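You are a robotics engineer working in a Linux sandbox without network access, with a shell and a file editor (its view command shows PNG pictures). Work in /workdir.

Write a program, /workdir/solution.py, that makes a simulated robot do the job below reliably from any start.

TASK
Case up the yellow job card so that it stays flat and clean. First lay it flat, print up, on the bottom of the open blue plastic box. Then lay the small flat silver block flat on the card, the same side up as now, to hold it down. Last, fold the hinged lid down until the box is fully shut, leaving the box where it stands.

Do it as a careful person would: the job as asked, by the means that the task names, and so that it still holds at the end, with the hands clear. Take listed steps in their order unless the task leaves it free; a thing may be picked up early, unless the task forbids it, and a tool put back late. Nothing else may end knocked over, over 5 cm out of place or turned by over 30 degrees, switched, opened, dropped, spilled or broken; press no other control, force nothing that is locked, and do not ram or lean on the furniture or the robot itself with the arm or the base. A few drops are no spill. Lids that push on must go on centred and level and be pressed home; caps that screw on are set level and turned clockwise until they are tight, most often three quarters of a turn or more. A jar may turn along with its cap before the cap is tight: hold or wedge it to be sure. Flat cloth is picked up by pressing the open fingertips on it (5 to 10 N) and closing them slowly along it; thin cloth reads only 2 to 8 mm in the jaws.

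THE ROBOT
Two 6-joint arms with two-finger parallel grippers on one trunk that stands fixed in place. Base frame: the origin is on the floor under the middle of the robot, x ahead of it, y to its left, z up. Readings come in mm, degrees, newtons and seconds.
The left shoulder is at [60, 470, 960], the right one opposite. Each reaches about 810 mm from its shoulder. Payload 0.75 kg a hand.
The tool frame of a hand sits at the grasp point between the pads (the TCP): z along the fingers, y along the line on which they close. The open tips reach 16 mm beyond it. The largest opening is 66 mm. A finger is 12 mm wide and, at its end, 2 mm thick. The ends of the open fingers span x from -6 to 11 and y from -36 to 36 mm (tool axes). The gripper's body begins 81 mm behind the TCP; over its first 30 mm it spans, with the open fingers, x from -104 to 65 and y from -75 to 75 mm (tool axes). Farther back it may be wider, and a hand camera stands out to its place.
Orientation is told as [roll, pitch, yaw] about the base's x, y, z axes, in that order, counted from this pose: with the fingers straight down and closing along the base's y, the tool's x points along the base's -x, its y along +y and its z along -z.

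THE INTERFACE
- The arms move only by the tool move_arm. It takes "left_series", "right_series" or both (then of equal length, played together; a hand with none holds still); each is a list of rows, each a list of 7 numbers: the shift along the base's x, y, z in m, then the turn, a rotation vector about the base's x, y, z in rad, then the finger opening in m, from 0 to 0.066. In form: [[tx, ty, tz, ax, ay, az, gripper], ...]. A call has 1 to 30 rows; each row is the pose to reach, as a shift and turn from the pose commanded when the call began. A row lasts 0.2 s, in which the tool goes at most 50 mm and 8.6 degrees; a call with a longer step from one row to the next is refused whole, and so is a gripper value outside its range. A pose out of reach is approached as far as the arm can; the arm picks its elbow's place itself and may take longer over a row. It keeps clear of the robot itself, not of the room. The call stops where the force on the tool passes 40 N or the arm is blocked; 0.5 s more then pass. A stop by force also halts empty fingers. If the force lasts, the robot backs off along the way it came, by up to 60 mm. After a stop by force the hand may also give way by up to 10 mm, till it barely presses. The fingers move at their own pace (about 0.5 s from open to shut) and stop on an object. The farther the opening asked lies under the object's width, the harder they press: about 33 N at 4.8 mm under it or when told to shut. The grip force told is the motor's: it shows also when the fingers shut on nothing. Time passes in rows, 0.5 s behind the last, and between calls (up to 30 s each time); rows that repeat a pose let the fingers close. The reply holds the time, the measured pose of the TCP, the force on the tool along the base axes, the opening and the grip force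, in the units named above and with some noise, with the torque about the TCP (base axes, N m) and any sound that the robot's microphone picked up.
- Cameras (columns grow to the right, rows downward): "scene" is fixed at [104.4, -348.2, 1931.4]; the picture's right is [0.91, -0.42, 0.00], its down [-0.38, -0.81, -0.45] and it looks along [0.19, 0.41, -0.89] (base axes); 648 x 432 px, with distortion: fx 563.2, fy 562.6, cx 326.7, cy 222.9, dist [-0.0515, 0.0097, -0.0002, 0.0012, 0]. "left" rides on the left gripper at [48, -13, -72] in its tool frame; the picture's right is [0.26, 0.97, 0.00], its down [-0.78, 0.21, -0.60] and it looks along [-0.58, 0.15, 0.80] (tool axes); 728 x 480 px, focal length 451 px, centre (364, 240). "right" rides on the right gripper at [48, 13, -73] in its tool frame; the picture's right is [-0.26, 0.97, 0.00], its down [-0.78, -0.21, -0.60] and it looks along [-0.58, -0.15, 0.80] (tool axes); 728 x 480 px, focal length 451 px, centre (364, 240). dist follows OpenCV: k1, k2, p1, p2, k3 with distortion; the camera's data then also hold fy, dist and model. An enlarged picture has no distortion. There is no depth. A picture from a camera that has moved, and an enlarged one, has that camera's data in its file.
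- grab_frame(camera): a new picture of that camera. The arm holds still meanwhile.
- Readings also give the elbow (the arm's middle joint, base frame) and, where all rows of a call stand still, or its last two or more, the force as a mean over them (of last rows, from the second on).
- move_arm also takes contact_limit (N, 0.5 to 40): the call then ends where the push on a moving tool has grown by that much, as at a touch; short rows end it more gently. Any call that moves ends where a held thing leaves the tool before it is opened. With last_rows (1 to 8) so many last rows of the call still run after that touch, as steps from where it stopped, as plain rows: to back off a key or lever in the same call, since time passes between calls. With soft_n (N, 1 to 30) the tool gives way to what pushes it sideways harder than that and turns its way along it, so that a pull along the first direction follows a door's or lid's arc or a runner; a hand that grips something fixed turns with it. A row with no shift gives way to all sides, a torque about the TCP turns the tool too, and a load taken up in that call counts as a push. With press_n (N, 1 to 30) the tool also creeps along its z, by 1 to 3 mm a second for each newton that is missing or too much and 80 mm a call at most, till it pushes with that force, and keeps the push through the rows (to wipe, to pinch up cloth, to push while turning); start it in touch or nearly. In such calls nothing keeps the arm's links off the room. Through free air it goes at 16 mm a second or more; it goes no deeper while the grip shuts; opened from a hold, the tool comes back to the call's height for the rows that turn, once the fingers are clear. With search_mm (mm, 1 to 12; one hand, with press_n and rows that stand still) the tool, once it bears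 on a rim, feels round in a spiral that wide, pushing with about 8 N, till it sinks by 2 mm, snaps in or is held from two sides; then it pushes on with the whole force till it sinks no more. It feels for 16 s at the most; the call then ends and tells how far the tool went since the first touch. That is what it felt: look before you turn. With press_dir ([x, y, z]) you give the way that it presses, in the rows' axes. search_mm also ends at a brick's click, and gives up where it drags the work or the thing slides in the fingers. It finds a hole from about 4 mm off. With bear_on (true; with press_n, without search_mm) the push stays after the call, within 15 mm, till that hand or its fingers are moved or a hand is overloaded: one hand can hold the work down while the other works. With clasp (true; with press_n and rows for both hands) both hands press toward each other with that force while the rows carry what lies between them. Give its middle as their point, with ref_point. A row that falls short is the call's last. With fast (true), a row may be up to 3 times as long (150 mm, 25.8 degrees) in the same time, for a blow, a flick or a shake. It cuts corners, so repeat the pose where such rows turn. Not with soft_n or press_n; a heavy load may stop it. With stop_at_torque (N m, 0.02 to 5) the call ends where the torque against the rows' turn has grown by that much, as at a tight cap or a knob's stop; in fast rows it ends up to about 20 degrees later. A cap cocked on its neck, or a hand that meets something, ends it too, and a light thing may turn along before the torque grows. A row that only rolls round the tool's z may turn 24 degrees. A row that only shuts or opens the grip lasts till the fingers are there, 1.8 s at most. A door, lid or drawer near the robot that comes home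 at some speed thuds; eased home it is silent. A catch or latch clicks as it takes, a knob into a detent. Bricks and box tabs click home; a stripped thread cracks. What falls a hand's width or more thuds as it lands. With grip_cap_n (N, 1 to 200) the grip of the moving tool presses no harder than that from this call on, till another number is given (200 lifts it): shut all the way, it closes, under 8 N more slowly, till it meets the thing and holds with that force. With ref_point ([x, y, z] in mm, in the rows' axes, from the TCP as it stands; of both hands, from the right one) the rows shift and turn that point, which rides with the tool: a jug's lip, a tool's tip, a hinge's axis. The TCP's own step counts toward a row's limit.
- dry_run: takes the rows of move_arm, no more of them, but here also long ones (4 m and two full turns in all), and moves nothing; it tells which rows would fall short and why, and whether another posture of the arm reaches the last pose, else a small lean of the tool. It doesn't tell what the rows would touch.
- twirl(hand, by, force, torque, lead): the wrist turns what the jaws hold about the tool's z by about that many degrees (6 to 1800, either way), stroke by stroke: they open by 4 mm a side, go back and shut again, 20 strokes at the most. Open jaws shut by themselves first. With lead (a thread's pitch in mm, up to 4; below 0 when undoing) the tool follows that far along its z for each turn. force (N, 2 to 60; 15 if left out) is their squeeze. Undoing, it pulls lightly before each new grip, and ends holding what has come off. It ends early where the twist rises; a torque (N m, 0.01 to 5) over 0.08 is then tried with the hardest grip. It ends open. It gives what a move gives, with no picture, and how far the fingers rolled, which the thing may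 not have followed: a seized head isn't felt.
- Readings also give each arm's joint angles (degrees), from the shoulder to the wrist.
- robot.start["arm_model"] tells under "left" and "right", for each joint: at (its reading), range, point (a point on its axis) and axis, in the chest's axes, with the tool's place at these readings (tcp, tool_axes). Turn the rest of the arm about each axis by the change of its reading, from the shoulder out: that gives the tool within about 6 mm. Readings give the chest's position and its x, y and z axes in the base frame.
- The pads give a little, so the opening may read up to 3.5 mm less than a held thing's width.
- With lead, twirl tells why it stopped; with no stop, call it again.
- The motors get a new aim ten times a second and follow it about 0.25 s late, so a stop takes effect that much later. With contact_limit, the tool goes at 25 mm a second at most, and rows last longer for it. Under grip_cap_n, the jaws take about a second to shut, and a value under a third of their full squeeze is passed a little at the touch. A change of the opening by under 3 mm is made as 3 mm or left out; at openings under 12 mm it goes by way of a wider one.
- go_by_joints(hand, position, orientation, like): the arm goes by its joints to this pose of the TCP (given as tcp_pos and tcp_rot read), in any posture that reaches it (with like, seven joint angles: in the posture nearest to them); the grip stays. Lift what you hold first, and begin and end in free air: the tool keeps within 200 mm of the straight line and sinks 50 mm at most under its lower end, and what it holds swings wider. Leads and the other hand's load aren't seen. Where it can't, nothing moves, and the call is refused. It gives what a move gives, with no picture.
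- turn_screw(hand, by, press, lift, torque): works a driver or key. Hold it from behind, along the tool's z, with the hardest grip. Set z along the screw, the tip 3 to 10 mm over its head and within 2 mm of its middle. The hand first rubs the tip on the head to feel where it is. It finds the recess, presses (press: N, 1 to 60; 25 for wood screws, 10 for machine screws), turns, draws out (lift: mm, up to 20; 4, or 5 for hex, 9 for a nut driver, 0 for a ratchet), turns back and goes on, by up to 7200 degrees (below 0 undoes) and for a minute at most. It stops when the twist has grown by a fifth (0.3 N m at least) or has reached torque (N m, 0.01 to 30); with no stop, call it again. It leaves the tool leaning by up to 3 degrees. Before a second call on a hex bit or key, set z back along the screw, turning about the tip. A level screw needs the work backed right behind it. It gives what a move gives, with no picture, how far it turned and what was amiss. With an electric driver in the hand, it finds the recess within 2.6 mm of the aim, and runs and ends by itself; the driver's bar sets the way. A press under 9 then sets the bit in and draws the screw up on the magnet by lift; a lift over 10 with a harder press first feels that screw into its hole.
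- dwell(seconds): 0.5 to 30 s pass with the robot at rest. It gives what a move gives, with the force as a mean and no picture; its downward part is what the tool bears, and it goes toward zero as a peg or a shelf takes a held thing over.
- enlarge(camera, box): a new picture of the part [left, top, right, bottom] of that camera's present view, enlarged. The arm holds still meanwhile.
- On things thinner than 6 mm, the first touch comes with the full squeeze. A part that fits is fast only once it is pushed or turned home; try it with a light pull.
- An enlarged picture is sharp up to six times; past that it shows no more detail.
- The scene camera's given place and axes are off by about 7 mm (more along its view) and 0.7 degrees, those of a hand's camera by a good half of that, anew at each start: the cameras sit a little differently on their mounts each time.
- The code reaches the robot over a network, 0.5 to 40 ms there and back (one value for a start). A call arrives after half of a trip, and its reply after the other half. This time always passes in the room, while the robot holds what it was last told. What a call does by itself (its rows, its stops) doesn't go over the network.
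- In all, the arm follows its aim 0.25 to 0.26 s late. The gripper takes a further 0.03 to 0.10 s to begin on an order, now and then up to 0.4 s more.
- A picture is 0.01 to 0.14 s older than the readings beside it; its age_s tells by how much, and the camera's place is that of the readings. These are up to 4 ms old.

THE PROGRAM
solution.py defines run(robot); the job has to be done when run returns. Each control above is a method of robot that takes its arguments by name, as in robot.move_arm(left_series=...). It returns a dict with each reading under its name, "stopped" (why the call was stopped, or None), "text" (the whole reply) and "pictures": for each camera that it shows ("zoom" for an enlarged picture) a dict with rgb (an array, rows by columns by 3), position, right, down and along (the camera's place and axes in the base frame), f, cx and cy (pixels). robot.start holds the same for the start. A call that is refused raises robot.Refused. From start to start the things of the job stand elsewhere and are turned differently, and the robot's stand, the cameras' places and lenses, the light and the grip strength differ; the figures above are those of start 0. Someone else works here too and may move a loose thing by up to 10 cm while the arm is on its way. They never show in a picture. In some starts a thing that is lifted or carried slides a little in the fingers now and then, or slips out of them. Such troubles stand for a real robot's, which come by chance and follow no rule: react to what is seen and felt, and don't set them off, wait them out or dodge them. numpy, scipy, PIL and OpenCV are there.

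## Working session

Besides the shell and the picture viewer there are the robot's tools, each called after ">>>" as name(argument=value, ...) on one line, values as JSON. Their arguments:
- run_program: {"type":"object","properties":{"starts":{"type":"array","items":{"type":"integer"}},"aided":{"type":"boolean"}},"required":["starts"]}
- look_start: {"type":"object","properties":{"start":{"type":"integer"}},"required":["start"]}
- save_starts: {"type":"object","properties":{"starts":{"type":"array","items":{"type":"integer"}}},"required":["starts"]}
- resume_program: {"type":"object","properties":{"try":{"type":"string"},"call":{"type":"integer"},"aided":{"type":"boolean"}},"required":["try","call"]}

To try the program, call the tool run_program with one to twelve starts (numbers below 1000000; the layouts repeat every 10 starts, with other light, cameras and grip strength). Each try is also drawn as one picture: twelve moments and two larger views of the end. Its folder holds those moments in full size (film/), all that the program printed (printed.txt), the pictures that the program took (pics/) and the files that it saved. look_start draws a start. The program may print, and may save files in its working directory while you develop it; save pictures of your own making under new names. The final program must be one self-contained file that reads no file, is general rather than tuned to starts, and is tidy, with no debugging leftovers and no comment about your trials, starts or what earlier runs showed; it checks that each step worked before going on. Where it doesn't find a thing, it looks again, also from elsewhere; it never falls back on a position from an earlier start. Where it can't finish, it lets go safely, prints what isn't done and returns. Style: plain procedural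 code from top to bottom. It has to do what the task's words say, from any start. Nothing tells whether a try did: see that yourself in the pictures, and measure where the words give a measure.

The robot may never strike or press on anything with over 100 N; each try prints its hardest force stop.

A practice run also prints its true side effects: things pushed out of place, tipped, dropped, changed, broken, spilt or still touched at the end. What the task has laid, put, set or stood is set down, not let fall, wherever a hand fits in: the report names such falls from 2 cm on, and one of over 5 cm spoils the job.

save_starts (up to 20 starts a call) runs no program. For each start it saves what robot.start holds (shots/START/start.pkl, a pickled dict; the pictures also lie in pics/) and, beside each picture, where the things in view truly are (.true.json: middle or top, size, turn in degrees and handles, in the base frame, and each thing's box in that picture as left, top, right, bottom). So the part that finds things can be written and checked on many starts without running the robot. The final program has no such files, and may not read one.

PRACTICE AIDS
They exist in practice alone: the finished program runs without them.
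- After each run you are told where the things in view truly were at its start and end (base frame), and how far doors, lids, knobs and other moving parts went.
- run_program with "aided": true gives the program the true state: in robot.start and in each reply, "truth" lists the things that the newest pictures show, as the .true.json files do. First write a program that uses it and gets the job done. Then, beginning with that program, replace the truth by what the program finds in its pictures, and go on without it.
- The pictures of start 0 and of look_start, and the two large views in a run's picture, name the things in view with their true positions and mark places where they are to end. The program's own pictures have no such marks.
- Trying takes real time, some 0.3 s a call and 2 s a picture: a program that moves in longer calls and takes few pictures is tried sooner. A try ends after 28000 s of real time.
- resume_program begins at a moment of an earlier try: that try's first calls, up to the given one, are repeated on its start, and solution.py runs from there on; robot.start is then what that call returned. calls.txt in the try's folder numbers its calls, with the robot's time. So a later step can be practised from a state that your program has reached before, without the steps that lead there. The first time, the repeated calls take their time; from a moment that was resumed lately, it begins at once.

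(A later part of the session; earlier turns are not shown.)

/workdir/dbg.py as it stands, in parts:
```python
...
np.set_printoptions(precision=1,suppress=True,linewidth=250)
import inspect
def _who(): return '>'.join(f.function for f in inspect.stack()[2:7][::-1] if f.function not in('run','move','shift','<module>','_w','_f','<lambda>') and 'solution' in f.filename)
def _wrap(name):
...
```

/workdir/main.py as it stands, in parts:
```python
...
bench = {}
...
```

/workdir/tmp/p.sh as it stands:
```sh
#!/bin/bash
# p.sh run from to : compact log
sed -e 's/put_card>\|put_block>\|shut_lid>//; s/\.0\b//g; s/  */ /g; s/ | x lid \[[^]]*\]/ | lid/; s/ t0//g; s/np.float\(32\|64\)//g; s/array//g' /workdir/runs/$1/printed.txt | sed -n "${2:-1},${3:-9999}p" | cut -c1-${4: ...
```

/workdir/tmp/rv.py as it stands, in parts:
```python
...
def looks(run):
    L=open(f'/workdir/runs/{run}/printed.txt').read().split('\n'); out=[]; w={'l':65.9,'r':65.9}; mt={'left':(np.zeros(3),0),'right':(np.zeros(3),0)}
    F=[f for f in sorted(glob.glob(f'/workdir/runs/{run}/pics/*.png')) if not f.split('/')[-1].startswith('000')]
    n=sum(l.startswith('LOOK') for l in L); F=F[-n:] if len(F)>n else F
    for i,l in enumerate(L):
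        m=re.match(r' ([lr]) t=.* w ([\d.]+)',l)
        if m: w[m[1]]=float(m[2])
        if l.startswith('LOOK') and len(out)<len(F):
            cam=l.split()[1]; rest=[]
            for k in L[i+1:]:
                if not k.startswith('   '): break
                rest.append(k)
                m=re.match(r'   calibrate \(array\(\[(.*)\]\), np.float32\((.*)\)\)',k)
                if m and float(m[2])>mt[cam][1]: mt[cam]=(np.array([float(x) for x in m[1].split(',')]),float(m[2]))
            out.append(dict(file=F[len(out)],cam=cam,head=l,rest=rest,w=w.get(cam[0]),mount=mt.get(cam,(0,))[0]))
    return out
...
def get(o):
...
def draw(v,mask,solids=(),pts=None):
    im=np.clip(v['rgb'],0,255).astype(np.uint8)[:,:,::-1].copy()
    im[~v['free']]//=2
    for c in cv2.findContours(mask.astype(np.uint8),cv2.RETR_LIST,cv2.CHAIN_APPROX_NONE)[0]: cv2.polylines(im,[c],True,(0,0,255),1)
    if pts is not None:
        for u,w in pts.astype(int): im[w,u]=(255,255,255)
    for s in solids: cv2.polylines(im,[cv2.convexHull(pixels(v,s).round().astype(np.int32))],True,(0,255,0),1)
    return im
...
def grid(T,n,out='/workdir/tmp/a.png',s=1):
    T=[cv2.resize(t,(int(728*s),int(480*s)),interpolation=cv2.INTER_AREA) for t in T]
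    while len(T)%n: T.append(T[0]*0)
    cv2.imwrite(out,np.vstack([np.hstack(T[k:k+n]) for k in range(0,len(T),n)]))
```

>>> run_program(starts=[20,21,22,23,24,25,26,27,28,29,30,31], aided=true)

```text
start 20: the program ran to its end; ended at 6 s after 7 calls; force stops 0; side effects: none; picture: runs/017_start20/film.png
truly, at the start (base frame, mm): job card middle [390.0, -170.0, 901.0], turned -90.0 degrees; lunch box top [410.0, 70.0, 904.0], turned -90.0 degrees; gauge block middle [370.0, 280.0, 904.0], turned 0.0 degrees; lunch box lid middle [522.0, 70.0, 1010.0], turned to 105.0 degrees (shut 0.0, open 105.0); lunch box middle [410.0, 70.0, 921.0], turned -90.0 degrees; rubber stamp middle [570.0, 250.0, 939.0], turned -90.0 degrees
truly, at the end (base frame, mm): job card middle [390.0, -170.0, 901.0], turned -90.0 degrees; lunch box top [410.0, 70.0, 904.0], turned -90.0 degrees; gauge block middle [370.0, 280.0, 904.0], turned 0.0 degrees; lunch box lid middle [522.0, 70.0, 1010.0], turned to 105.0 degrees (shut 0.0, open 105.0); lunch box middle [410.0, 70.0, 921.0], turned -90.0 degrees; rubber stamp middle [570.0, 250.0, 939.0], turned -90.0 degrees
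truly, parts that move: lunch box lid turns from 0 (shut) to 105 (open) degrees: 105 at the start, 105 to 105 on the way, 105 at the end
LOOK scene t=0.0 []
   TRUE  card [390.0, -170.0, 901.0] -90.0 t0 | block [370.0, 280.0, 904.0] 0.0 t0 | x lid [522.0, 70.0, 1010.0] 105.0 t | h box [410.0, 70.0, 921.0] -90.0 t0
   see_card [ 399.9 -170.5  912.3] yaw 0.2 lean [ 0.1 -0. ] m 0.92 
 r t=2.9 [] [ 344.2 -124.9 1143.8] err [-1.  -2.5 -2.3] 1.4 F 23 w 66.0 
LOOK right t=2.9 []
   calibrate (array([ 2.1,  5.5, -3.2]), np.float32(0.80592793))
   TRUE  card [390.0, -170.0, 901.0] -90.0 t0 | block [370.0, 280.0, 904.0] 0.0 t0 | x lid [522.0, 70.0, 1010.0] 105.0 t | h box [410.0, 70.0, 921.0] -90.0 t0
   see_card [ 412.3 -186.8  900.8] yaw -1.4 lean [-5.2 -1.5] m 0.94 
 r t=4.4 [] [ 350.  -200.6 1139.7] err [ 4.8  6.8 -6.4] 1.1 F 21 w 66.0 
LOOK right t=4.4 []
   TRUE  card [390.0, -170.0, 901.0] -90.0 t0 | block [370.0, 280.0, 904.0] 0.0 t0 | x lid [522.0, 70.0, 1010.0] 105.0 t | h box [410.0, 70.0, 921.0] -90.0 t0
   see_card [ 408.6 -197.6  891.3] yaw -0.2 lean [-4.6 -1.5] m 0.95 
 r t=5.8 [] [ 347.2 -287.4 1149.9] err [2.  0.  3.8] 0.9 F 16 w 66.0 
LOOK right t=5.8 []
   TRUE  card [390.0, -170.0, 901.0] -90.0 t0 | block [370.0, 280.0, 904.0] 0.0 t0 | x lid [522.0, 70.0, 1010.0] 105.0 t | h box [410.0, 70.0, 921.0] -90.0 t0
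   see_card [ 408.2 -204.2  887.1] yaw -0.0 lean [-4.8  0.9] m 0.71

start 21: the program ran to its end; ended at 5 s after 7 calls; force stops 0; side effects: none; picture: runs/017_start21/film.png
truly, at the start (base frame, mm): job card middle [440.0, -220.0, 901.0], turned -90.0 degrees; lunch box top [460.0, 20.0, 904.0], turned -90.0 degrees; gauge block middle [420.0, 230.0, 904.0], turned 0.0 degrees; lunch box lid middle [572.0, 20.0, 1010.0], turned to 105.0 degrees (shut 0.0, open 105.0); lunch box middle [460.0, 20.0, 921.0], turned -90.0 degrees
truly, at the end (base frame, mm): job card middle [440.0, -220.0, 901.0], turned -90.0 degrees; lunch box top [460.0, 20.0, 904.0], turned -90.0 degrees; gauge block middle [420.0, 230.0, 904.0], turned 0.0 degrees; lunch box lid middle [572.0, 20.0, 1010.0], turned to 105.0 degrees (shut 0.0, open 105.0); lunch box middle [460.0, 20.0, 921.0], turned -90.0 degrees; job clock mode dial middle [784.0, -337.0, 945.0], turned to -0.0 degrees (shut 0.0, open 70.0)
truly, parts that move: lunch box lid turns from 0 (shut) to 105 (open) degrees: 105 at the start, 105 to 105 on the way, 105 at the end; job clock mode dial turns from 0 (shut) to 70 (open) degrees: -0 at the start, -0 to -0 on the way, -0 at the end
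LOOK scene t=0.0 []
   TRUE  card [440.0, -220.0, 901.0] -90.0 t0 | block [420.0, 230.0, 904.0] 0.0 t0 | x lid [572.0, 20.0, 1010.0] 105.0 t | h box [460.0, 20.0, 921.0] -90.0 t0
   see_card [ 439.4 -223.8  911.4] yaw -0.0 lean [-0.1 -0.1] m 0.84 
 r t=2.6 [] [ 383.7 -177.  1142.9] err [-1.  -1.3 -2.3] 1.4 F 23 w 65.9 
LOOK right t=2.6 []
   calibrate (array([ 0.1,  1.4, -0.4]), np.float32(0.91266125))
   TRUE  card [440.0, -220.0, 901.0] -90.0 t0 | block [420.0, 230.0, 904.0] 0.0 t0 | x lid [572.0, 20.0, 1010.0] 105.0 t | h box [460.0, 20.0, 921.0] -90.0 t0
   see_card [ 432.5 -221.3  900. ] yaw -3.9 lean [1. 2.] m 0.95 
 r t=4.1 [] [ 390.9 -256.4 1137. ] err [ 6.2  4.3 -8.2] 1.4 F 24 w 65.9 
LOOK right t=4.1 []
   TRUE  card [440.0, -220.0, 901.0] -90.0 t0 | block [420.0, 230.0, 904.0] 0.0 t0 | x lid [572.0, 20.0, 1010.0] 105.0 t | h box [460.0, 20.0, 921.0] -90.0 t0
   see_card [ 433.2 -221.9  899.6] yaw -3.9 lean [1.3 1.1] m 0.73 
 r t=5.3 [] [ 386.7 -340.7 1146.8] err [ 2.  -0.   1.6] 0.7 F 18 w 65.9 
LOOK right t=5.3 []
   TRUE  card [440.0, -220.0, 901.0] -90.0 t0 | block [420.0, 230.0, 904.0] 0.0 t0 | x lid [572.0, 20.0, 1010.0] 105.0 t | h box [460.0, 20.0, 921.0] -90.0 t0
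   see_card [ 433.1 -217.4  911.4] yaw -4.1 lean [ 0.1 -0. ] m 0.33

start 22: the program ran to its end; ended at 5 s after 7 calls; force stops 0; side effects: none; picture: runs/017_start22/film.png
truly, at the start (base frame, mm): job card middle [390.0, -270.0, 901.0], turned -90.0 degrees; lunch box top [410.0, -30.0, 904.0], turned -90.0 degrees; gauge block middle [370.0, 180.0, 904.0], turned 0.0 degrees; lunch box lid middle [522.0, -30.0, 1010.0], turned to 105.0 degrees (shut 0.0, open 105.0); parts carton middle [410.0, 470.0, 935.0], turned -88.0 degrees; lunch box middle [410.0, -30.0, 921.0], turned -90.0 degrees; parts carton middle [410.0, 730.0, 935.0], turned -90.0 degrees
truly, at the end (base frame, mm): job card middle [390.0, -270.0, 901.0], turned -90.0 degrees; lunch box top [410.0, -30.0, 904.0], turned -90.0 degrees; gauge block middle [370.0, 180.0, 904.0], turned 0.0 degrees; lunch box lid middle [522.0, -30.0, 1010.0], turned to 105.0 degrees (shut 0.0, open 105.0); parts carton middle [410.0, 470.0, 935.0], turned -88.0 degrees; parts carton middle [410.0, 730.0, 935.0], turned -90.0 degrees; job clock mode dial middle [734.0, -387.0, 945.0], turned to -0.0 degrees (shut 0.0, open 70.0)
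truly, parts that move: lunch box lid turns from 0 (shut) to 105 (open) degrees: 105 at the start, 105 to 105 on the way, 105 at the end; job clock mode dial turns from 0 (shut) to 70 (open) degrees: -0 at the start, -0 to -0 on the way, -0 at the end
LOOK scene t=0.0 []
   TRUE  card [390.0, -270.0, 901.0] -90.0 t0 | block [370.0, 180.0, 904.0] 0.0 t0 | x lid [522.0, -30.0, 1010.0] 105.0 t | h box [410.0, -30.0, 921.0] -90.0 t0
   see_card [ 402.9 -297.8  902.4] yaw 0.3 lean [1.3 0.3] m 0.69 
 r t=2.7 [] [ 350.8 -249.4 1133. ] err [ 2.5  0.3 -3.1] 1.4 F 19 w 66.0 
LOOK right t=2.7 []
   calibrate (array([ 3.1,  3.1, -0.8]), np.float32(0.87077594))
   TRUE  card [390.0, -270.0, 901.0] -90.0 t0 | block [370.0, 180.0, 904.0] 0.0 t0 | x lid [522.0, -30.0, 1010.0] 105.0 t | h box [410.0, -30.0, 921.0] -90.0 t0
   see_card [ 385.7 -265.6  902.8] yaw 0.2 lean [1.9 0. ] m 0.88 
 r t=4.1 [] [ 350.  -333.9 1137.2] err [1.7 0.8 1.1] 0.9 F 16 w 66.0 
LOOK right t=4.1 []
   TRUE  card [390.0, -270.0, 901.0] -90.0 t0 | block [370.0, 180.0, 904.0] 0.0 t0 | x lid [522.0, -30.0, 1010.0] 105.0 t | h box [410.0, -30.0, 921.0] -90.0 t0
   see_card [ 388.6 -261.3  905.7] yaw 0.1 lean [0.9 0.1] m 0.63 
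 r t=5.4 [] [ 348.7 -417.6 1138. ] err [ 0.4 -2.9  1.9] 0.6 F 15 w 66.0 
LOOK right t=5.4 []
   TRUE  card [390.0, -270.0, 901.0] -90.0 t0 | block [370.0, 180.0, 904.0] 0.0 t0 | x lid [522.0, -30.0, 1010.0] 105.0 t
   see_card None

start 23: the program ran to its end; ended at 5 s after 7 calls; force stops 0; side effects: none; picture: runs/017_start23/film.png
truly, at the start (base frame, mm): job card middle [390.0, -270.0, 901.0], turned -90.0 degrees; lunch box top [410.0, -30.0, 904.0], turned -90.0 degrees; gauge block middle [370.0, 180.0, 904.0], turned 0.0 degrees; lunch box lid middle [522.0, -30.0, 1010.0], turned to 105.0 degrees (shut 0.0, open 105.0); parts carton middle [410.0, 470.0, 935.0], turned -88.0 degrees; lunch box middle [410.0, -30.0, 921.0], turned -90.0 degrees; parts carton middle [410.0, 730.0, 935.0], turned -90.0 degrees
truly, at the end (base frame, mm): job card middle [390.0, -270.0, 901.0], turned -90.0 degrees; lunch box top [410.0, -30.0, 904.0], turned -90.0 degrees; gauge block middle [370.0, 180.0, 904.0], turned 0.0 degrees; lunch box lid middle [522.0, -30.0, 1010.0], turned to 105.0 degrees (shut 0.0, open 105.0); parts carton middle [410.0, 470.0, 935.0], turned -88.0 degrees; parts carton middle [410.0, 730.0, 935.0], turned -90.0 degrees; lunch box middle [410.0, -30.0, 921.0], turned -90.0 degrees; job clock mode dial middle [734.0, -387.0, 945.0], turned to -0.0 degrees (shut 0.0, open 70.0)
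truly, parts that move: lunch box lid turns from 0 (shut) to 105 (open) degrees: 105 at the start, 105 to 105 on the way, 105 at the end; job clock mode dial turns from 0 (shut) to 70 (open) degrees: -0 at the start, -0 to -0 on the way, -0 at the end
LOOK scene t=0.0 []
   TRUE  card [390.0, -270.0, 901.0] -90.0 t0 | block [370.0, 180.0, 904.0] 0.0 t0 | x lid [522.0, -30.0, 1010.0] 105.0 t | h box [410.0, -30.0, 921.0] -90.0 t0
   see_card [ 393.9 -276.5  908.9] yaw 0.5 lean [0.6 0.1] m 0.86 
 r t=2.5 [] [ 341.  -226.8 1137.8] err [ 1.7  1.6 -4.9] 1.9 F 22 w 66.0 
LOOK right t=2.5 []
   calibrate (array([ 2.5,  0.2, -3. ]), np.float32(0.8722211))
   TRUE  card [390.0, -270.0, 901.0] -90.0 t0 | block [370.0, 180.0, 904.0] 0.0 t0 | x lid [522.0, -30.0, 1010.0] 105.0 t | h box [410.0, -30.0, 921.0] -90.0 t0
   see_card [ 392.3 -264.6  902.3] yaw -0.5 lean [ 1.2 -1.7] m 0.95 
 r t=4.0 [] [ 342.1 -313.8 1144.9] err [ 2.8 -0.4  2.2] 0.9 F 17 w 66.0 
LOOK right t=4.0 []
   TRUE  card [390.0, -270.0, 901.0] -90.0 t0 | block [370.0, 180.0, 904.0] 0.0 t0 | x lid [522.0, -30.0, 1010.0] 105.0 t | h box [410.0, -30.0, 921.0] -90.0 t0
   see_card [ 401.2 -264.5  907.2] yaw -0.8 lean [-0.1  0. ] m 0.74 
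 r t=5.2 [] [ 340.7 -395.2 1144.3] err [ 1.4 -1.8  1.6] 0.7 F 18 w 66.0 
LOOK right t=5.2 []
   TRUE  card [390.0, -270.0, 901.0] -90.0 t0 | block [370.0, 180.0, 904.0] 0.0 t0 | x lid [522.0, -30.0, 1010.0] 105.0 t | h box [410.0, -30.0, 921.0] -90.0 t0
   see_card [ 401.1 -271.9  908.9] yaw -0.5 lean [ 0. -0.] m 0.42

start 24: the program ran to its end; ended at 6 s after 8 calls; force stops 0; side effects: none; picture: runs/017_start24/film.png
truly, at the start (base frame, mm): job card middle [440.0, -220.0, 901.0], turned -90.0 degrees; lunch box top [460.0, 20.0, 904.0], turned -90.0 degrees; gauge block middle [420.0, 230.0, 904.0], turned 0.0 degrees; lunch box lid middle [572.0, 20.0, 1010.0], turned to 105.0 degrees (shut 0.0, open 105.0); parts carton middle [460.0, 520.0, 935.0], turned -88.0 degrees; parts carton middle [460.0, 780.0, 935.0], turned -90.0 degrees
truly, at the end (base frame, mm): job card middle [440.0, -220.0, 901.0], turned -90.0 degrees; lunch box top [460.0, 20.0, 904.0], turned -90.0 degrees; gauge block middle [420.0, 230.0, 904.0], turned 0.0 degrees; lunch box lid middle [572.0, 20.0, 1010.0], turned to 105.0 degrees (shut 0.0, open 105.0); parts carton middle [460.0, 520.0, 935.0], turned -88.0 degrees; parts carton middle [460.0, 780.0, 935.0], turned -90.0 degrees; job clock mode dial middle [784.0, -337.0, 945.0], turned to -0.0 degrees (shut 0.0, open 70.0)
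truly, parts that move: lunch box lid turns from 0 (shut) to 105 (open) degrees: 105 at the start, 105 to 105 on the way, 105 at the end; job clock mode dial turns from 0 (shut) to 70 (open) degrees: -0 at the start, -0 to -0 on the way, -0 at the end
LOOK scene t=0.0 []
   TRUE  card [440.0, -220.0, 901.0] -90.0 t0 | block [420.0, 230.0, 904.0] 0.0 t0 | x lid [572.0, 20.0, 1010.0] 105.0 t
   see_card [ 434.2 -238.3  907. ] yaw -0.9 lean [ 1.1 -0. ] m 0.91 
 r t=2.5 [] [ 378.1 -193.2 1139. ] err [-1.4 -3.  -1.8] 1.5 F 22 w 66.0 
LOOK right t=2.5 []
   calibrate (array([ 3.2, -0.5, -2.8]), np.float32(0.9040872))
   TRUE  card [440.0, -220.0, 901.0] -90.0 t0 | block [420.0, 230.0, 904.0] 0.0 t0 | x lid [572.0, 20.0, 1010.0] 105.0 t | h box [460.0, 20.0, 921.0] -90.0 t0
   see_card [ 436.2 -219.1  902.3] yaw -2.9 lean [ 1.5 -0.1] m 0.94 
 r t=4.0 [] [ 386.5 -268.1 1132.5] err [ 7.   7.1 -8.3] 1.3 F 22 w 66.0 
 r t=4.8 [] [ 378.3 -274.7 1142.4] err [-1.2  0.5  1.6] 0.5 F 21 w 66.0 
LOOK right t=4.8 []
   TRUE  card [440.0, -220.0, 901.0] -90.0 t0 | block [420.0, 230.0, 904.0] 0.0 t0 | x lid [572.0, 20.0, 1010.0] 105.0 t | h box [460.0, 20.0, 921.0] -90.0 t0
   see_card [ 443.  -220.5  904.1] yaw -3.1 lean [1.2 0.4] m 0.71 
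 r t=6.1 [] [ 380.3 -358.  1140.8] err [ 0.8 -2.8  0. ] 0.8 F 18 w 66.0 
LOOK right t=6.1 []
   TRUE  card [440.0, -220.0, 901.0] -90.0 t0 | block [420.0, 230.0, 904.0] 0.0 t0 | x lid [572.0, 20.0, 1010.0] 105.0 t | h box [460.0, 20.0, 921.0] -90.0 t0
   see_card None

start 25: the program ran to its end; ended at 5 s after 7 calls; force stops 0; side effects: none; picture: runs/017_start25/film.png
truly, at the start (base frame, mm): job card middle [440.0, -220.0, 901.0], turned -90.0 degrees; lunch box top [460.0, 20.0, 904.0], turned -90.0 degrees; gauge block middle [420.0, 230.0, 904.0], turned 0.0 degrees; lunch box lid middle [572.0, 20.0, 1010.0], turned to 105.0 degrees (shut 0.0, open 105.0); lunch box middle [460.0, 20.0, 921.0], turned -90.0 degrees
truly, at the end (base frame, mm): job card middle [440.0, -220.0, 901.0], turned -90.0 degrees; lunch box top [460.0, 20.0, 904.0], turned -90.0 degrees; gauge block middle [420.0, 230.0, 904.0], turned 0.0 degrees; lunch box lid middle [572.0, 20.0, 1010.0], turned to 105.0 degrees (shut 0.0, open 105.0); lunch box middle [460.0, 20.0, 921.0], turned -90.0 degrees
truly, parts that move: lunch box lid turns from 0 (shut) to 105 (open) degrees: 105 at the start, 105 to 105 on the way, 105 at the end; stamps drawer slides from 0 (shut) to 368 (open) mm: 0 at the start, 0 to 0 on the way, 0 at the end
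LOOK scene t=0.0 []
   TRUE  card [440.0, -220.0, 901.0] -90.0 t0 | block [420.0, 230.0, 904.0] 0.0 t0 | x lid [572.0, 20.0, 1010.0] 105.0 t | h box [460.0, 20.0, 921.0] -90.0 t0
   see_card [ 428.8 -225.6  903.3] yaw 0.0 lean [0.4 0.8] m 0.83 
 r t=2.5 [] [ 373.2 -180.1 1130.1] err [-1.  -2.6 -6.9] 1.5 F 20 w 65.9 
LOOK right t=2.5 []
   calibrate (array([ 0.7,  2.2, -1.9]), np.float32(0.78248894))
   TRUE  card [440.0, -220.0, 901.0] -90.0 t0 | block [420.0, 230.0, 904.0] 0.0 t0 | x lid [572.0, 20.0, 1010.0] 105.0 t | h box [460.0, 20.0, 921.0] -90.0 t0
   see_card [ 438.5 -223.9  899.9] yaw -1.0 lean [0.3 1.8] m 0.95 
 r t=3.9 [] [ 379.6 -255.9 1133.2] err [ 5.4  6.6 -3.8] 0.9 F 20 w 65.9 
LOOK right t=3.9 []
   TRUE  card [440.0, -220.0, 901.0] -90.0 t0 | block [420.0, 230.0, 904.0] 0.0 t0 | x lid [572.0, 20.0, 1010.0] 105.0 t | h box [460.0, 20.0, 921.0] -90.0 t0
   see_card [ 436.  -224.   898.7] yaw -1.0 lean [0.7 1. ] m 0.76 
 r t=5.2 [] [ 375.3 -344.3 1140. ] err [ 1.1 -1.8  3. ] 0.6 F 15 w 65.9 
LOOK right t=5.2 []
   TRUE  card [440.0, -220.0, 901.0] -90.0 t0 | block [420.0, 230.0, 904.0] 0.0 t0 | x lid [572.0, 20.0, 1010.0] 105.0 t | h box [460.0, 20.0, 921.0] -90.0 t0
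   see_card [ 432.2 -217.5  903.3] yaw -0.7 lean [ 0. -0.] m 0.34

start 26: the program ran to its end; ended at 5 s after 7 calls; force stops 0; side effects: none; picture: runs/017_start26/film.png
truly, at the start (base frame, mm): job card middle [440.0, -220.0, 901.0], turned -90.0 degrees; lunch box top [460.0, 20.0, 904.0], turned -90.0 degrees; gauge block middle [420.0, 230.0, 904.0], turned 0.0 degrees; lunch box lid middle [572.0, 20.0, 1010.0], turned to 105.0 degrees (shut 0.0, open 105.0); lunch box middle [460.0, 20.0, 921.0], turned -90.0 degrees; rubber stamp middle [620.0, 200.0, 939.0], turned -90.0 degrees
truly, at the end (base frame, mm): job card middle [440.0, -220.0, 901.0], turned -90.0 degrees; lunch box top [460.0, 20.0, 904.0], turned -90.0 degrees; gauge block middle [420.0, 230.0, 904.0], turned 0.0 degrees; lunch box lid middle [572.0, 20.0, 1010.0], turned to 105.0 degrees (shut 0.0, open 105.0); lunch box middle [460.0, 20.0, 921.0], turned -90.0 degrees; job clock mode dial middle [784.0, -337.0, 945.0], turned to -0.0 degrees (shut 0.0, open 70.0); rubber stamp middle [620.0, 200.0, 939.0], turned -90.0 degrees
truly, parts that move: lunch box lid turns from 0 (shut) to 105 (open) degrees: 105 at the start, 105 to 105 on the way, 105 at the end; stamps drawer slides from 0 (shut) to 368 (open) mm: 0 at the start, 0 to 0 on the way, 0 at the end; job clock mode dial turns from 0 (shut) to 70 (open) degrees: -0 at the start, -0 to -0 on the way, -0 at the end
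LOOK scene t=0.0 []
   TRUE  card [440.0, -220.0, 901.0] -90.0 t0 | block [420.0, 230.0, 904.0] 0.0 t0 | x lid [572.0, 20.0, 1010.0] 105.0 t | h box [460.0, 20.0, 921.0] -90.0 t0
   see_card [ 445.5 -213.1  905.7] yaw -0.3 lean [-0.   0.6] m 0.82 
 r t=2.8 [] [ 390.2 -165.5 1137. ] err [-0.7 -0.5 -2.5] 1.4 F 21 w 65.9 
LOOK right t=2.8 []
   calibrate (array([ 2.5,  0.8, -3.8]), np.float32(0.9226691))
   TRUE  card [440.0, -220.0, 901.0] -90.0 t0 | block [420.0, 230.0, 904.0] 0.0 t0 | x lid [572.0, 20.0, 1010.0] 105.0 t | h box [460.0, 20.0, 921.0] -90.0 t0
   see_card [ 433.5 -220.5  900.8] yaw -1.3 lean [1.9 1.3] m 0.94 
 r t=4.2 [] [ 395.7 -244.9 1131.1] err [ 4.8  5.1 -8.4] 1.2 F 20 w 65.9 
LOOK right t=4.2 []
   TRUE  card [440.0, -220.0, 901.0] -90.0 t0 | block [420.0, 230.0, 904.0] 0.0 t0 | x lid [572.0, 20.0, 1010.0] 105.0 t | h box [460.0, 20.0, 921.0] -90.0 t0
   see_card [ 436.7 -217.   902.2] yaw -1.7 lean [1.4 1.2] m 0.75 
 r t=5.4 [] [ 392.3 -331.5 1142.2] err [ 1.4 -1.5  2.7] 0.6 F 17 w 65.9 
LOOK right t=5.4 []
   TRUE  card [440.0, -220.0, 901.0] -90.0 t0 | block [420.0, 230.0, 904.0] 0.0 t0 | x lid [572.0, 20.0, 1010.0] 105.0 t | h box [460.0, 20.0, 921.0] -90.0 t0
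   see_card [ 435.2 -210.   905.7] yaw -1.5 lean [ 0.1 -0. ] m 0.36

start 27: the program ran to its end; ended at 5 s after 7 calls; force stops 0; side effects: none; picture: runs/017_start27/film.png
truly, at the start (base frame, mm): job card middle [440.0, -220.0, 901.0], turned -90.0 degrees; lunch box top [460.0, 20.0, 904.0], turned -90.0 degrees; gauge block middle [420.0, 230.0, 904.0], turned 0.0 degrees; lunch box lid middle [572.0, 20.0, 1010.0], turned to 105.0 degrees (shut 0.0, open 105.0); lunch box middle [460.0, 20.0, 921.0], turned -90.0 degrees
truly, at the end (base frame, mm): job card middle [440.0, -220.0, 901.0], turned -90.0 degrees; lunch box top [460.0, 20.0, 904.0], turned -90.0 degrees; gauge block middle [420.0, 230.0, 904.0], turned 0.0 degrees; lunch box lid middle [572.0, 20.0, 1010.0], turned to 105.0 degrees (shut 0.0, open 105.0); lunch box middle [460.0, 20.0, 921.0], turned -90.0 degrees
truly, parts that move: lunch box lid turns from 0 (shut) to 105 (open) degrees: 105 at the start, 105 to 105 on the way, 105 at the end; stamps drawer slides from 0 (shut) to 368 (open) mm: 0 at the start, 0 to 0 on the way, 0 at the end
LOOK scene t=0.0 []
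   TRUE  card [440.0, -220.0, 901.0] -90.0 t0 | block [420.0, 230.0, 904.0] 0.0 t0 | x lid [572.0, 20.0, 1010.0] 105.0 t | h box [460.0, 20.0, 921.0] -90.0 t0
   see_card [ 433.6 -213.3  909.9] yaw -0.1 lean [ 0.1 -0.1] m 0.85 
 r t=2.6 [] [ 380.5 -163.4 1136. ] err [ 1.5  1.8 -7.7] 1.7 F 24 w 66.0 
LOOK right t=2.6 []
   calibrate (array([ 2. , -2.8, -2.1]), np.float32(0.90776724))
   TRUE  card [440.0, -220.0, 901.0] -90.0 t0 | block [420.0, 230.0, 904.0] 0.0 t0 | x lid [572.0, 20.0, 1010.0] 105.0 t | h box [460.0, 20.0, 921.0] -90.0 t0
   see_card [ 440.1 -221.1  902.4] yaw -2.0 lean [ 0.2 -0.6] m 0.94 
 r t=4.0 [] [ 379.9 -250.3 1146.7] err [ 0.9 -0.1  3. ] 0.5 F 23 w 66.0 
LOOK right t=4.0 []
   TRUE  card [440.0, -220.0, 901.0] -90.0 t0 | block [420.0, 230.0, 904.0] 0.0 t0 | x lid [572.0, 20.0, 1010.0] 105.0 t | h box [460.0, 20.0, 921.0] -90.0 t0
   see_card [ 446.  -220.   903.9] yaw -2.0 lean [-0.6  0.1] m 0.81 
 r t=5.3 [] [ 380.4 -330.4 1146.7] err [ 1.4 -0.2  3. ] 1.0 F 19 w 66.0 
LOOK right t=5.3 []
   TRUE  card [440.0, -220.0, 901.0] -90.0 t0 | block [420.0, 230.0, 904.0] 0.0 t0 | x lid [572.0, 20.0, 1010.0] 105.0 t | h box [460.0, 20.0, 921.0] -90.0 t0
   see_card [ 448.9 -223.7  904.1] yaw -1.9 lean [-0.3  0.4] m 0.53

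start 28: the program ran to its end; ended at 6 s after 7 calls; force stops 0; side effects: none; picture: runs/017_start28/film.png
truly, at the start (base frame, mm): job card middle [440.0, -220.0, 901.0], turned -90.0 degrees; lunch box top [460.0, 20.0, 904.0], turned -90.0 degrees; gauge block middle [420.0, 230.0, 904.0], turned 0.0 degrees; lunch box lid middle [572.0, 20.0, 1010.0], turned to 105.0 degrees (shut 0.0, open 105.0); lunch box middle [460.0, 20.0, 921.0], turned -90.0 degrees
truly, at the end (base frame, mm): job card middle [440.0, -220.0, 901.0], turned -90.0 degrees; lunch box top [460.0, 20.0, 904.0], turned -90.0 degrees; gauge block middle [420.0, 230.0, 904.0], turned 0.0 degrees; lunch box lid middle [572.0, 20.0, 1010.0], turned to 105.0 degrees (shut 0.0, open 105.0); lunch box middle [460.0, 20.0, 921.0], turned -90.0 degrees
truly, parts that move: lunch box lid turns from 0 (shut) to 105 (open) degrees: 105 at the start, 105 to 105 on the way, 105 at the end
LOOK scene t=0.0 []
   TRUE  card [440.0, -220.0, 901.0] -90.0 t0 | block [420.0, 230.0, 904.0] 0.0 t0 | x lid [572.0, 20.0, 1010.0] 105.0 t | h box [460.0, 20.0, 921.0] -90.0 t0
   see_card [ 427.5 -207.2  916.6] yaw -0.5 lean [-0.2 -0.7] m 0.85 
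 r t=2.8 [] [ 372.9 -159.8 1146.7] err [-0.  -0.7 -3.7] 1.3 F 26 w 66.0 
LOOK right t=2.8 []
   calibrate (array([0. , 0.5, 0.2]), np.float32(0.868983))
   TRUE  card [440.0, -220.0, 901.0] -90.0 t0 | block [420.0, 230.0, 904.0] 0.0 t0 | x lid [572.0, 20.0, 1010.0] 105.0 t | h box [460.0, 20.0, 921.0] -90.0 t0
   see_card [ 445.  -218.1  903. ] yaw -0.0 lean [-0.2 -1.6] m 0.95 
 r t=4.2 [] [ 376.2 -238.9 1144.7] err [ 3.3  5.2 -5.7] 1.3 F 22 w 66.0 
LOOK right t=4.2 []
   TRUE  card [440.0, -220.0, 901.0] -90.0 t0 | block [420.0, 230.0, 904.0] 0.0 t0 | x lid [572.0, 20.0, 1010.0] 105.0 t | h box [460.0, 20.0, 921.0] -90.0 t0
   see_card [ 450.3 -218.1  904.9] yaw 0.1 lean [-1.4 -0.1] m 0.84 
 r t=5.5 [] [ 375.3 -325.  1155.1] err [ 2.4 -0.9  4.7] 0.8 F 18 w 66.0 
LOOK right t=5.5 []
   TRUE  card [440.0, -220.0, 901.0] -90.0 t0 | block [420.0, 230.0, 904.0] 0.0 t0 | x lid [572.0, 20.0, 1010.0] 105.0 t | h box [460.0, 20.0, 921.0] -90.0 t0
   see_card [ 451.8 -225.5  905.6] yaw 0.3 lean [-0.9  0.7] m 0.59

start 29: the program ran to its end; ended at 5 s after 7 calls; force stops 0; side effects: none; picture: runs/017_start29/film.png
truly, at the start (base frame, mm): job card middle [390.0, -220.0, 901.0], turned -90.0 degrees; lunch box top [410.0, 20.0, 904.0], turned -90.0 degrees; gauge block middle [370.0, 230.0, 904.0], turned 0.0 degrees; lunch box lid middle [522.0, 20.0, 1010.0], turned to 105.0 degrees (shut 0.0, open 105.0); lunch box middle [410.0, 20.0, 921.0], turned -90.0 degrees; rubber stamp middle [570.0, 200.0, 939.0], turned -90.0 degrees
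truly, at the end (base frame, mm): job card middle [390.0, -220.0, 901.0], turned -90.0 degrees; lunch box top [410.0, 20.0, 904.0], turned -90.0 degrees; gauge block middle [370.0, 230.0, 904.0], turned 0.0 degrees; lunch box lid middle [522.0, 20.0, 1010.0], turned to 105.0 degrees (shut 0.0, open 105.0); lunch box middle [410.0, 20.0, 921.0], turned -90.0 degrees; rubber stamp middle [570.0, 200.0, 939.0], turned -90.0 degrees; job clock mode dial middle [734.0, -337.0, 945.0], turned to -0.0 degrees (shut 0.0, open 70.0)
truly, parts that move: lunch box lid turns from 0 (shut) to 105 (open) degrees: 105 at the start, 105 to 105 on the way, 105 at the end; stamps drawer slides from 0 (shut) to 368 (open) mm: 0 at the start, 0 to 0 on the way, 0 at the end; job clock mode dial turns from 0 (shut) to 70 (open) degrees: -0 at the start, -0 to -0 on the way, -0 at the end
LOOK scene t=0.0 []
   TRUE  card [390.0, -220.0, 901.0] -90.0 t0 | block [370.0, 230.0, 904.0] 0.0 t0 | x lid [522.0, 20.0, 1010.0] 105.0 t | h box [410.0, 20.0, 921.0] -90.0 t0
   see_card [ 403.  -196.6  898.1] yaw 0.2 lean [-1.4 -0.1] m 0.90 
 r t=2.6 [] [ 347.2 -150.8 1128.6] err [-1.2 -2.3 -3.3] 1.4 F 18 w 66.0 
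LOOK right t=2.6 []
   calibrate (array([ 1.9, -3.1,  0.2]), np.float32(0.8529849))
   TRUE  card [390.0, -220.0, 901.0] -90.0 t0 | block [370.0, 230.0, 904.0] 0.0 t0 | x lid [522.0, 20.0, 1010.0] 105.0 t | h box [410.0, 20.0, 921.0] -90.0 t0
   see_card [ 397.6 -216.2  901.3] yaw 2.5 lean [-0.6 -2.1] m 0.95 
 r t=4.0 [] [ 351.8 -226.7 1126.6] err [ 3.4  6.8 -5.3] 1.1 F 18 w 66.0 
LOOK right t=4.0 []
   TRUE  card [390.0, -220.0, 901.0] -90.0 t0 | block [370.0, 230.0, 904.0] 0.0 t0 | x lid [522.0, 20.0, 1010.0] 105.0 t | h box [410.0, 20.0, 921.0] -90.0 t0
   see_card [ 397.  -217.6  902.2] yaw 2.6 lean [-1.4 -1.3] m 0.86 
 r t=5.3 [] [ 350.1 -314.1 1134.4] err [ 1.7 -0.6  2.5] 0.8 F 14 w 66.0 
LOOK right t=5.3 []
   TRUE  card [390.0, -220.0, 901.0] -90.0 t0 | block [370.0, 230.0, 904.0] 0.0 t0 | x lid [522.0, 20.0, 1010.0] 105.0 t | h box [410.0, 20.0, 921.0] -90.0 t0
   see_card [ 395.3 -225.9  901.7] yaw 2.7 lean [-0.8 -0.3] m 0.60

start 30: the program ran to its end; ended at 5 s after 7 calls; force stops 0; side effects: none; picture: runs/017_start30/film.png
truly, at the start (base frame, mm): job card middle [390.0, -170.0, 901.0], turned -90.0 degrees; lunch box top [410.0, 70.0, 904.0], turned -90.0 degrees; gauge block middle [370.0, 280.0, 904.0], turned 0.0 degrees; lunch box lid middle [522.0, 70.0, 1010.0], turned to 105.0 degrees (shut 0.0, open 105.0); lunch box middle [410.0, 70.0, 921.0], turned -90.0 degrees; rubber stamp middle [570.0, 250.0, 939.0], turned -90.0 degrees
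truly, at the end (base frame, mm): job card middle [390.0, -170.0, 901.0], turned -90.0 degrees; lunch box top [410.0, 70.0, 904.0], turned -90.0 degrees; gauge block middle [370.0, 280.0, 904.0], turned 0.0 degrees; lunch box lid middle [522.0, 70.0, 1010.0], turned to 105.0 degrees (shut 0.0, open 105.0); lunch box middle [410.0, 70.0, 921.0], turned -90.0 degrees; rubber stamp middle [570.0, 250.0, 939.0], turned -90.0 degrees; job clock mode dial middle [734.0, -287.0, 945.0], turned to -0.0 degrees (shut 0.0, open 70.0)
truly, parts that move: lunch box lid turns from 0 (shut) to 105 (open) degrees: 105 at the start, 105 to 105 on the way, 105 at the end; job clock mode dial turns from 0 (shut) to 70 (open) degrees: -0 at the start, -0 to -0 on the way, -0 at the end
LOOK scene t=0.0 []
   TRUE  card [390.0, -170.0, 901.0] -90.0 t0 | block [370.0, 280.0, 904.0] 0.0 t0 | x lid [522.0, 70.0, 1010.0] 105.0 t | h box [410.0, 70.0, 921.0] -90.0 t0
   see_card [ 400.1 -160.6  910.8] yaw 0.2 lean [ 0.2 -0.1] m 0.88 
 r t=2.9 [] [ 343.6 -116.3 1141.3] err [-1.9 -3.8 -3.3] 1.4 F 24 w 66.0 
LOOK right t=2.9 []
   calibrate (array([ 2.5,  2.4, -4. ]), np.float32(0.7823237))
   TRUE  card [390.0, -170.0, 901.0] -90.0 t0 | block [370.0, 280.0, 904.0] 0.0 t0 | x lid [522.0, 70.0, 1010.0] 105.0 t | h box [410.0, 70.0, 921.0] -90.0 t0
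   see_card [ 410.2 -184.8  900.2] yaw -1.5 lean [-5.1 -1.8] m 0.93 
 r t=4.2 [] [ 350.  -189.6 1137.7] err [ 4.5  7.9 -6.9] 1.3 F 20 w 66.0 
LOOK right t=4.2 []
   TRUE  card [390.0, -170.0, 901.0] -90.0 t0 | block [370.0, 280.0, 904.0] 0.0 t0 | x lid [522.0, 70.0, 1010.0] 105.0 t | h box [410.0, 70.0, 921.0] -90.0 t0
   see_card [ 409.  -194.2  892.3] yaw -0.4 lean [-4.6 -1.5] m 0.95 
 r t=5.4 [] [ 346.8 -277.4 1148.3] err [1.3 0.1 3.7] 0.8 F 17 w 66.0 
LOOK right t=5.4 []
   TRUE  card [390.0, -170.0, 901.0] -90.0 t0 | block [370.0, 280.0, 904.0] 0.0 t0 | x lid [522.0, 70.0, 1010.0] 105.0 t | h box [410.0, 70.0, 921.0] -90.0 t0
   see_card [ 408.3 -198.9  888.5] yaw 0.0 lean [-4.9  0.8] m 0.73

start 31: the program ran to its end; ended at 5 s after 7 calls; force stops 0; side effects: none; picture: runs/017_start31/film.png
truly, at the start (base frame, mm): job card middle [440.0, -220.0, 901.0], turned -90.0 degrees; lunch box top [460.0, 20.0, 904.0], turned -90.0 degrees; gauge block middle [420.0, 230.0, 904.0], turned 0.0 degrees; lunch box lid middle [572.0, 20.0, 1010.0], turned to 105.0 degrees (shut 0.0, open 105.0); parts carton middle [460.0, 520.0, 935.0], turned -88.0 degrees; lunch box middle [460.0, 20.0, 921.0], turned -90.0 degrees; parts carton middle [460.0, 780.0, 935.0], turned -90.0 degrees
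truly, at the end (base frame, mm): job card middle [440.0, -220.0, 901.0], turned -90.0 degrees; lunch box top [460.0, 20.0, 904.0], turned -90.0 degrees; gauge block middle [420.0, 230.0, 904.0], turned 0.0 degrees; lunch box lid middle [572.0, 20.0, 1010.0], turned to 105.0 degrees (shut 0.0, open 105.0); parts carton middle [460.0, 520.0, 935.0], turned -88.0 degrees; lunch box middle [460.0, 20.0, 921.0], turned -90.0 degrees; parts carton middle [460.0, 780.0, 935.0], turned -90.0 degrees; job clock mode dial middle [784.0, -337.0, 945.0], turned to -0.0 degrees (shut 0.0, open 70.0)
truly, parts that move: lunch box lid turns from 0 (shut) to 105 (open) degrees: 105 at the start, 105 to 105 on the way, 105 at the end; stamps drawer slides from 0 (shut) to 368 (open) mm: 0 at the start, 0 to 0 on the way, 0 at the end; job clock mode dial turns from 0 (shut) to 70 (open) degrees: -0 at the start, -0 to -0 on the way, -0 at the end
LOOK scene t=0.0 []
   TRUE  card [440.0, -220.0, 901.0] -90.0 t0 | block [420.0, 230.0, 904.0] 0.0 t0 | x lid [572.0, 20.0, 1010.0] 105.0 t | h box [460.0, 20.0, 921.0] -90.0 t0
   see_card [ 451.9 -211.5  897.8] yaw -0.9 lean [0.1 0.2] m 0.88 
 r t=2.6 [] [ 400.  -162.6 1121.1] err [  2.7   0.8 -10.5] 1.7 F 22 w 65.9 
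LOOK right t=2.6 []
   calibrate (array([ 1.4,  1.2, -2.9]), np.float32(0.8886609))
   TRUE  card [440.0, -220.0, 901.0] -90.0 t0 | block [420.0, 230.0, 904.0] 0.0 t0 | x lid [572.0, 20.0, 1010.0] 105.0 t | h box [460.0, 20.0, 921.0] -90.0 t0
   see_card [ 430.8 -224.6  901. ] yaw -3.8 lean [1.7 1.4] m 0.94 
 r t=4.0 [] [ 398.3 -247.9 1135.6] err [1.  0.5 4. ] 0.6 F 24 w 65.9 
LOOK right t=4.0 []
   TRUE  card [440.0, -220.0, 901.0] -90.0 t0 | block [420.0, 230.0, 904.0] 0.0 t0 | x lid [572.0, 20.0, 1010.0] 105.0 t | h box [460.0, 20.0, 921.0] -90.0 t0
   see_card [ 433.8 -221.3  901.2] yaw -4.0 lean [1.4 0.7] m 0.76 
 r t=5.2 [] [ 397.6 -330.7 1134. ] err [ 0.3 -2.3  2.4] 0.5 F 20 w 65.9 
LOOK right t=5.2 []
   TRUE  card [440.0, -220.0, 901.0] -90.0 t0 | block [420.0, 230.0, 904.0] 0.0 t0 | x lid [572.0, 20.0, 1010.0] 105.0 t | h box [460.0, 20.0, 921.0] -90.0 t0
   see_card [ 440.3 -213.   897.8] yaw -3.9 lean [ 0.1 -0. ] m 0.38
```

```bash
cd /workdir && python3 - <<'E'
s=open('dbg.py').read()
s=s.replace("import inspect\n","""import inspect,builtins
def print(*a):
    builtins.print(*a,file=open('log.txt','a'))
    if str(a[0]).startswith(('Trying','Not done','Done','The ')): builtins.print(*a)
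""")
open('dbg.py','w').write(s)
s=open('tmp/p.sh').read().replace("/workdir/runs/$1/printed.txt","$(ls /workdir/runs/$1/log.txt /workdir/runs/$1/printed.txt 2>/dev/null | head -1)")
open('tmp/p.sh','w').write(s)
s=open('tmp/rv.py').read().replace("L=open(f'/workdir/runs/{run}/printed.txt')","L=open((glob.glob(f'/workdir/runs/{run}/log.txt')+[f'/workdir/runs/{run}/printed.txt'])[0])")
open('tmp/rv.py','w').write(s)
E
cd tmp && cat > t4.py <<'E'
from rv import *
import pickle
bench.update(height=899,doubt=25); T=[]
for n in range(20,32):
    L=looks(f'017_start{n}')
    v=get(L[2]); T.append(draw(v,v['yellow']*0))
grid(T,3,s=.6)
E
python3 t4.py
```

```text
(no output)
```

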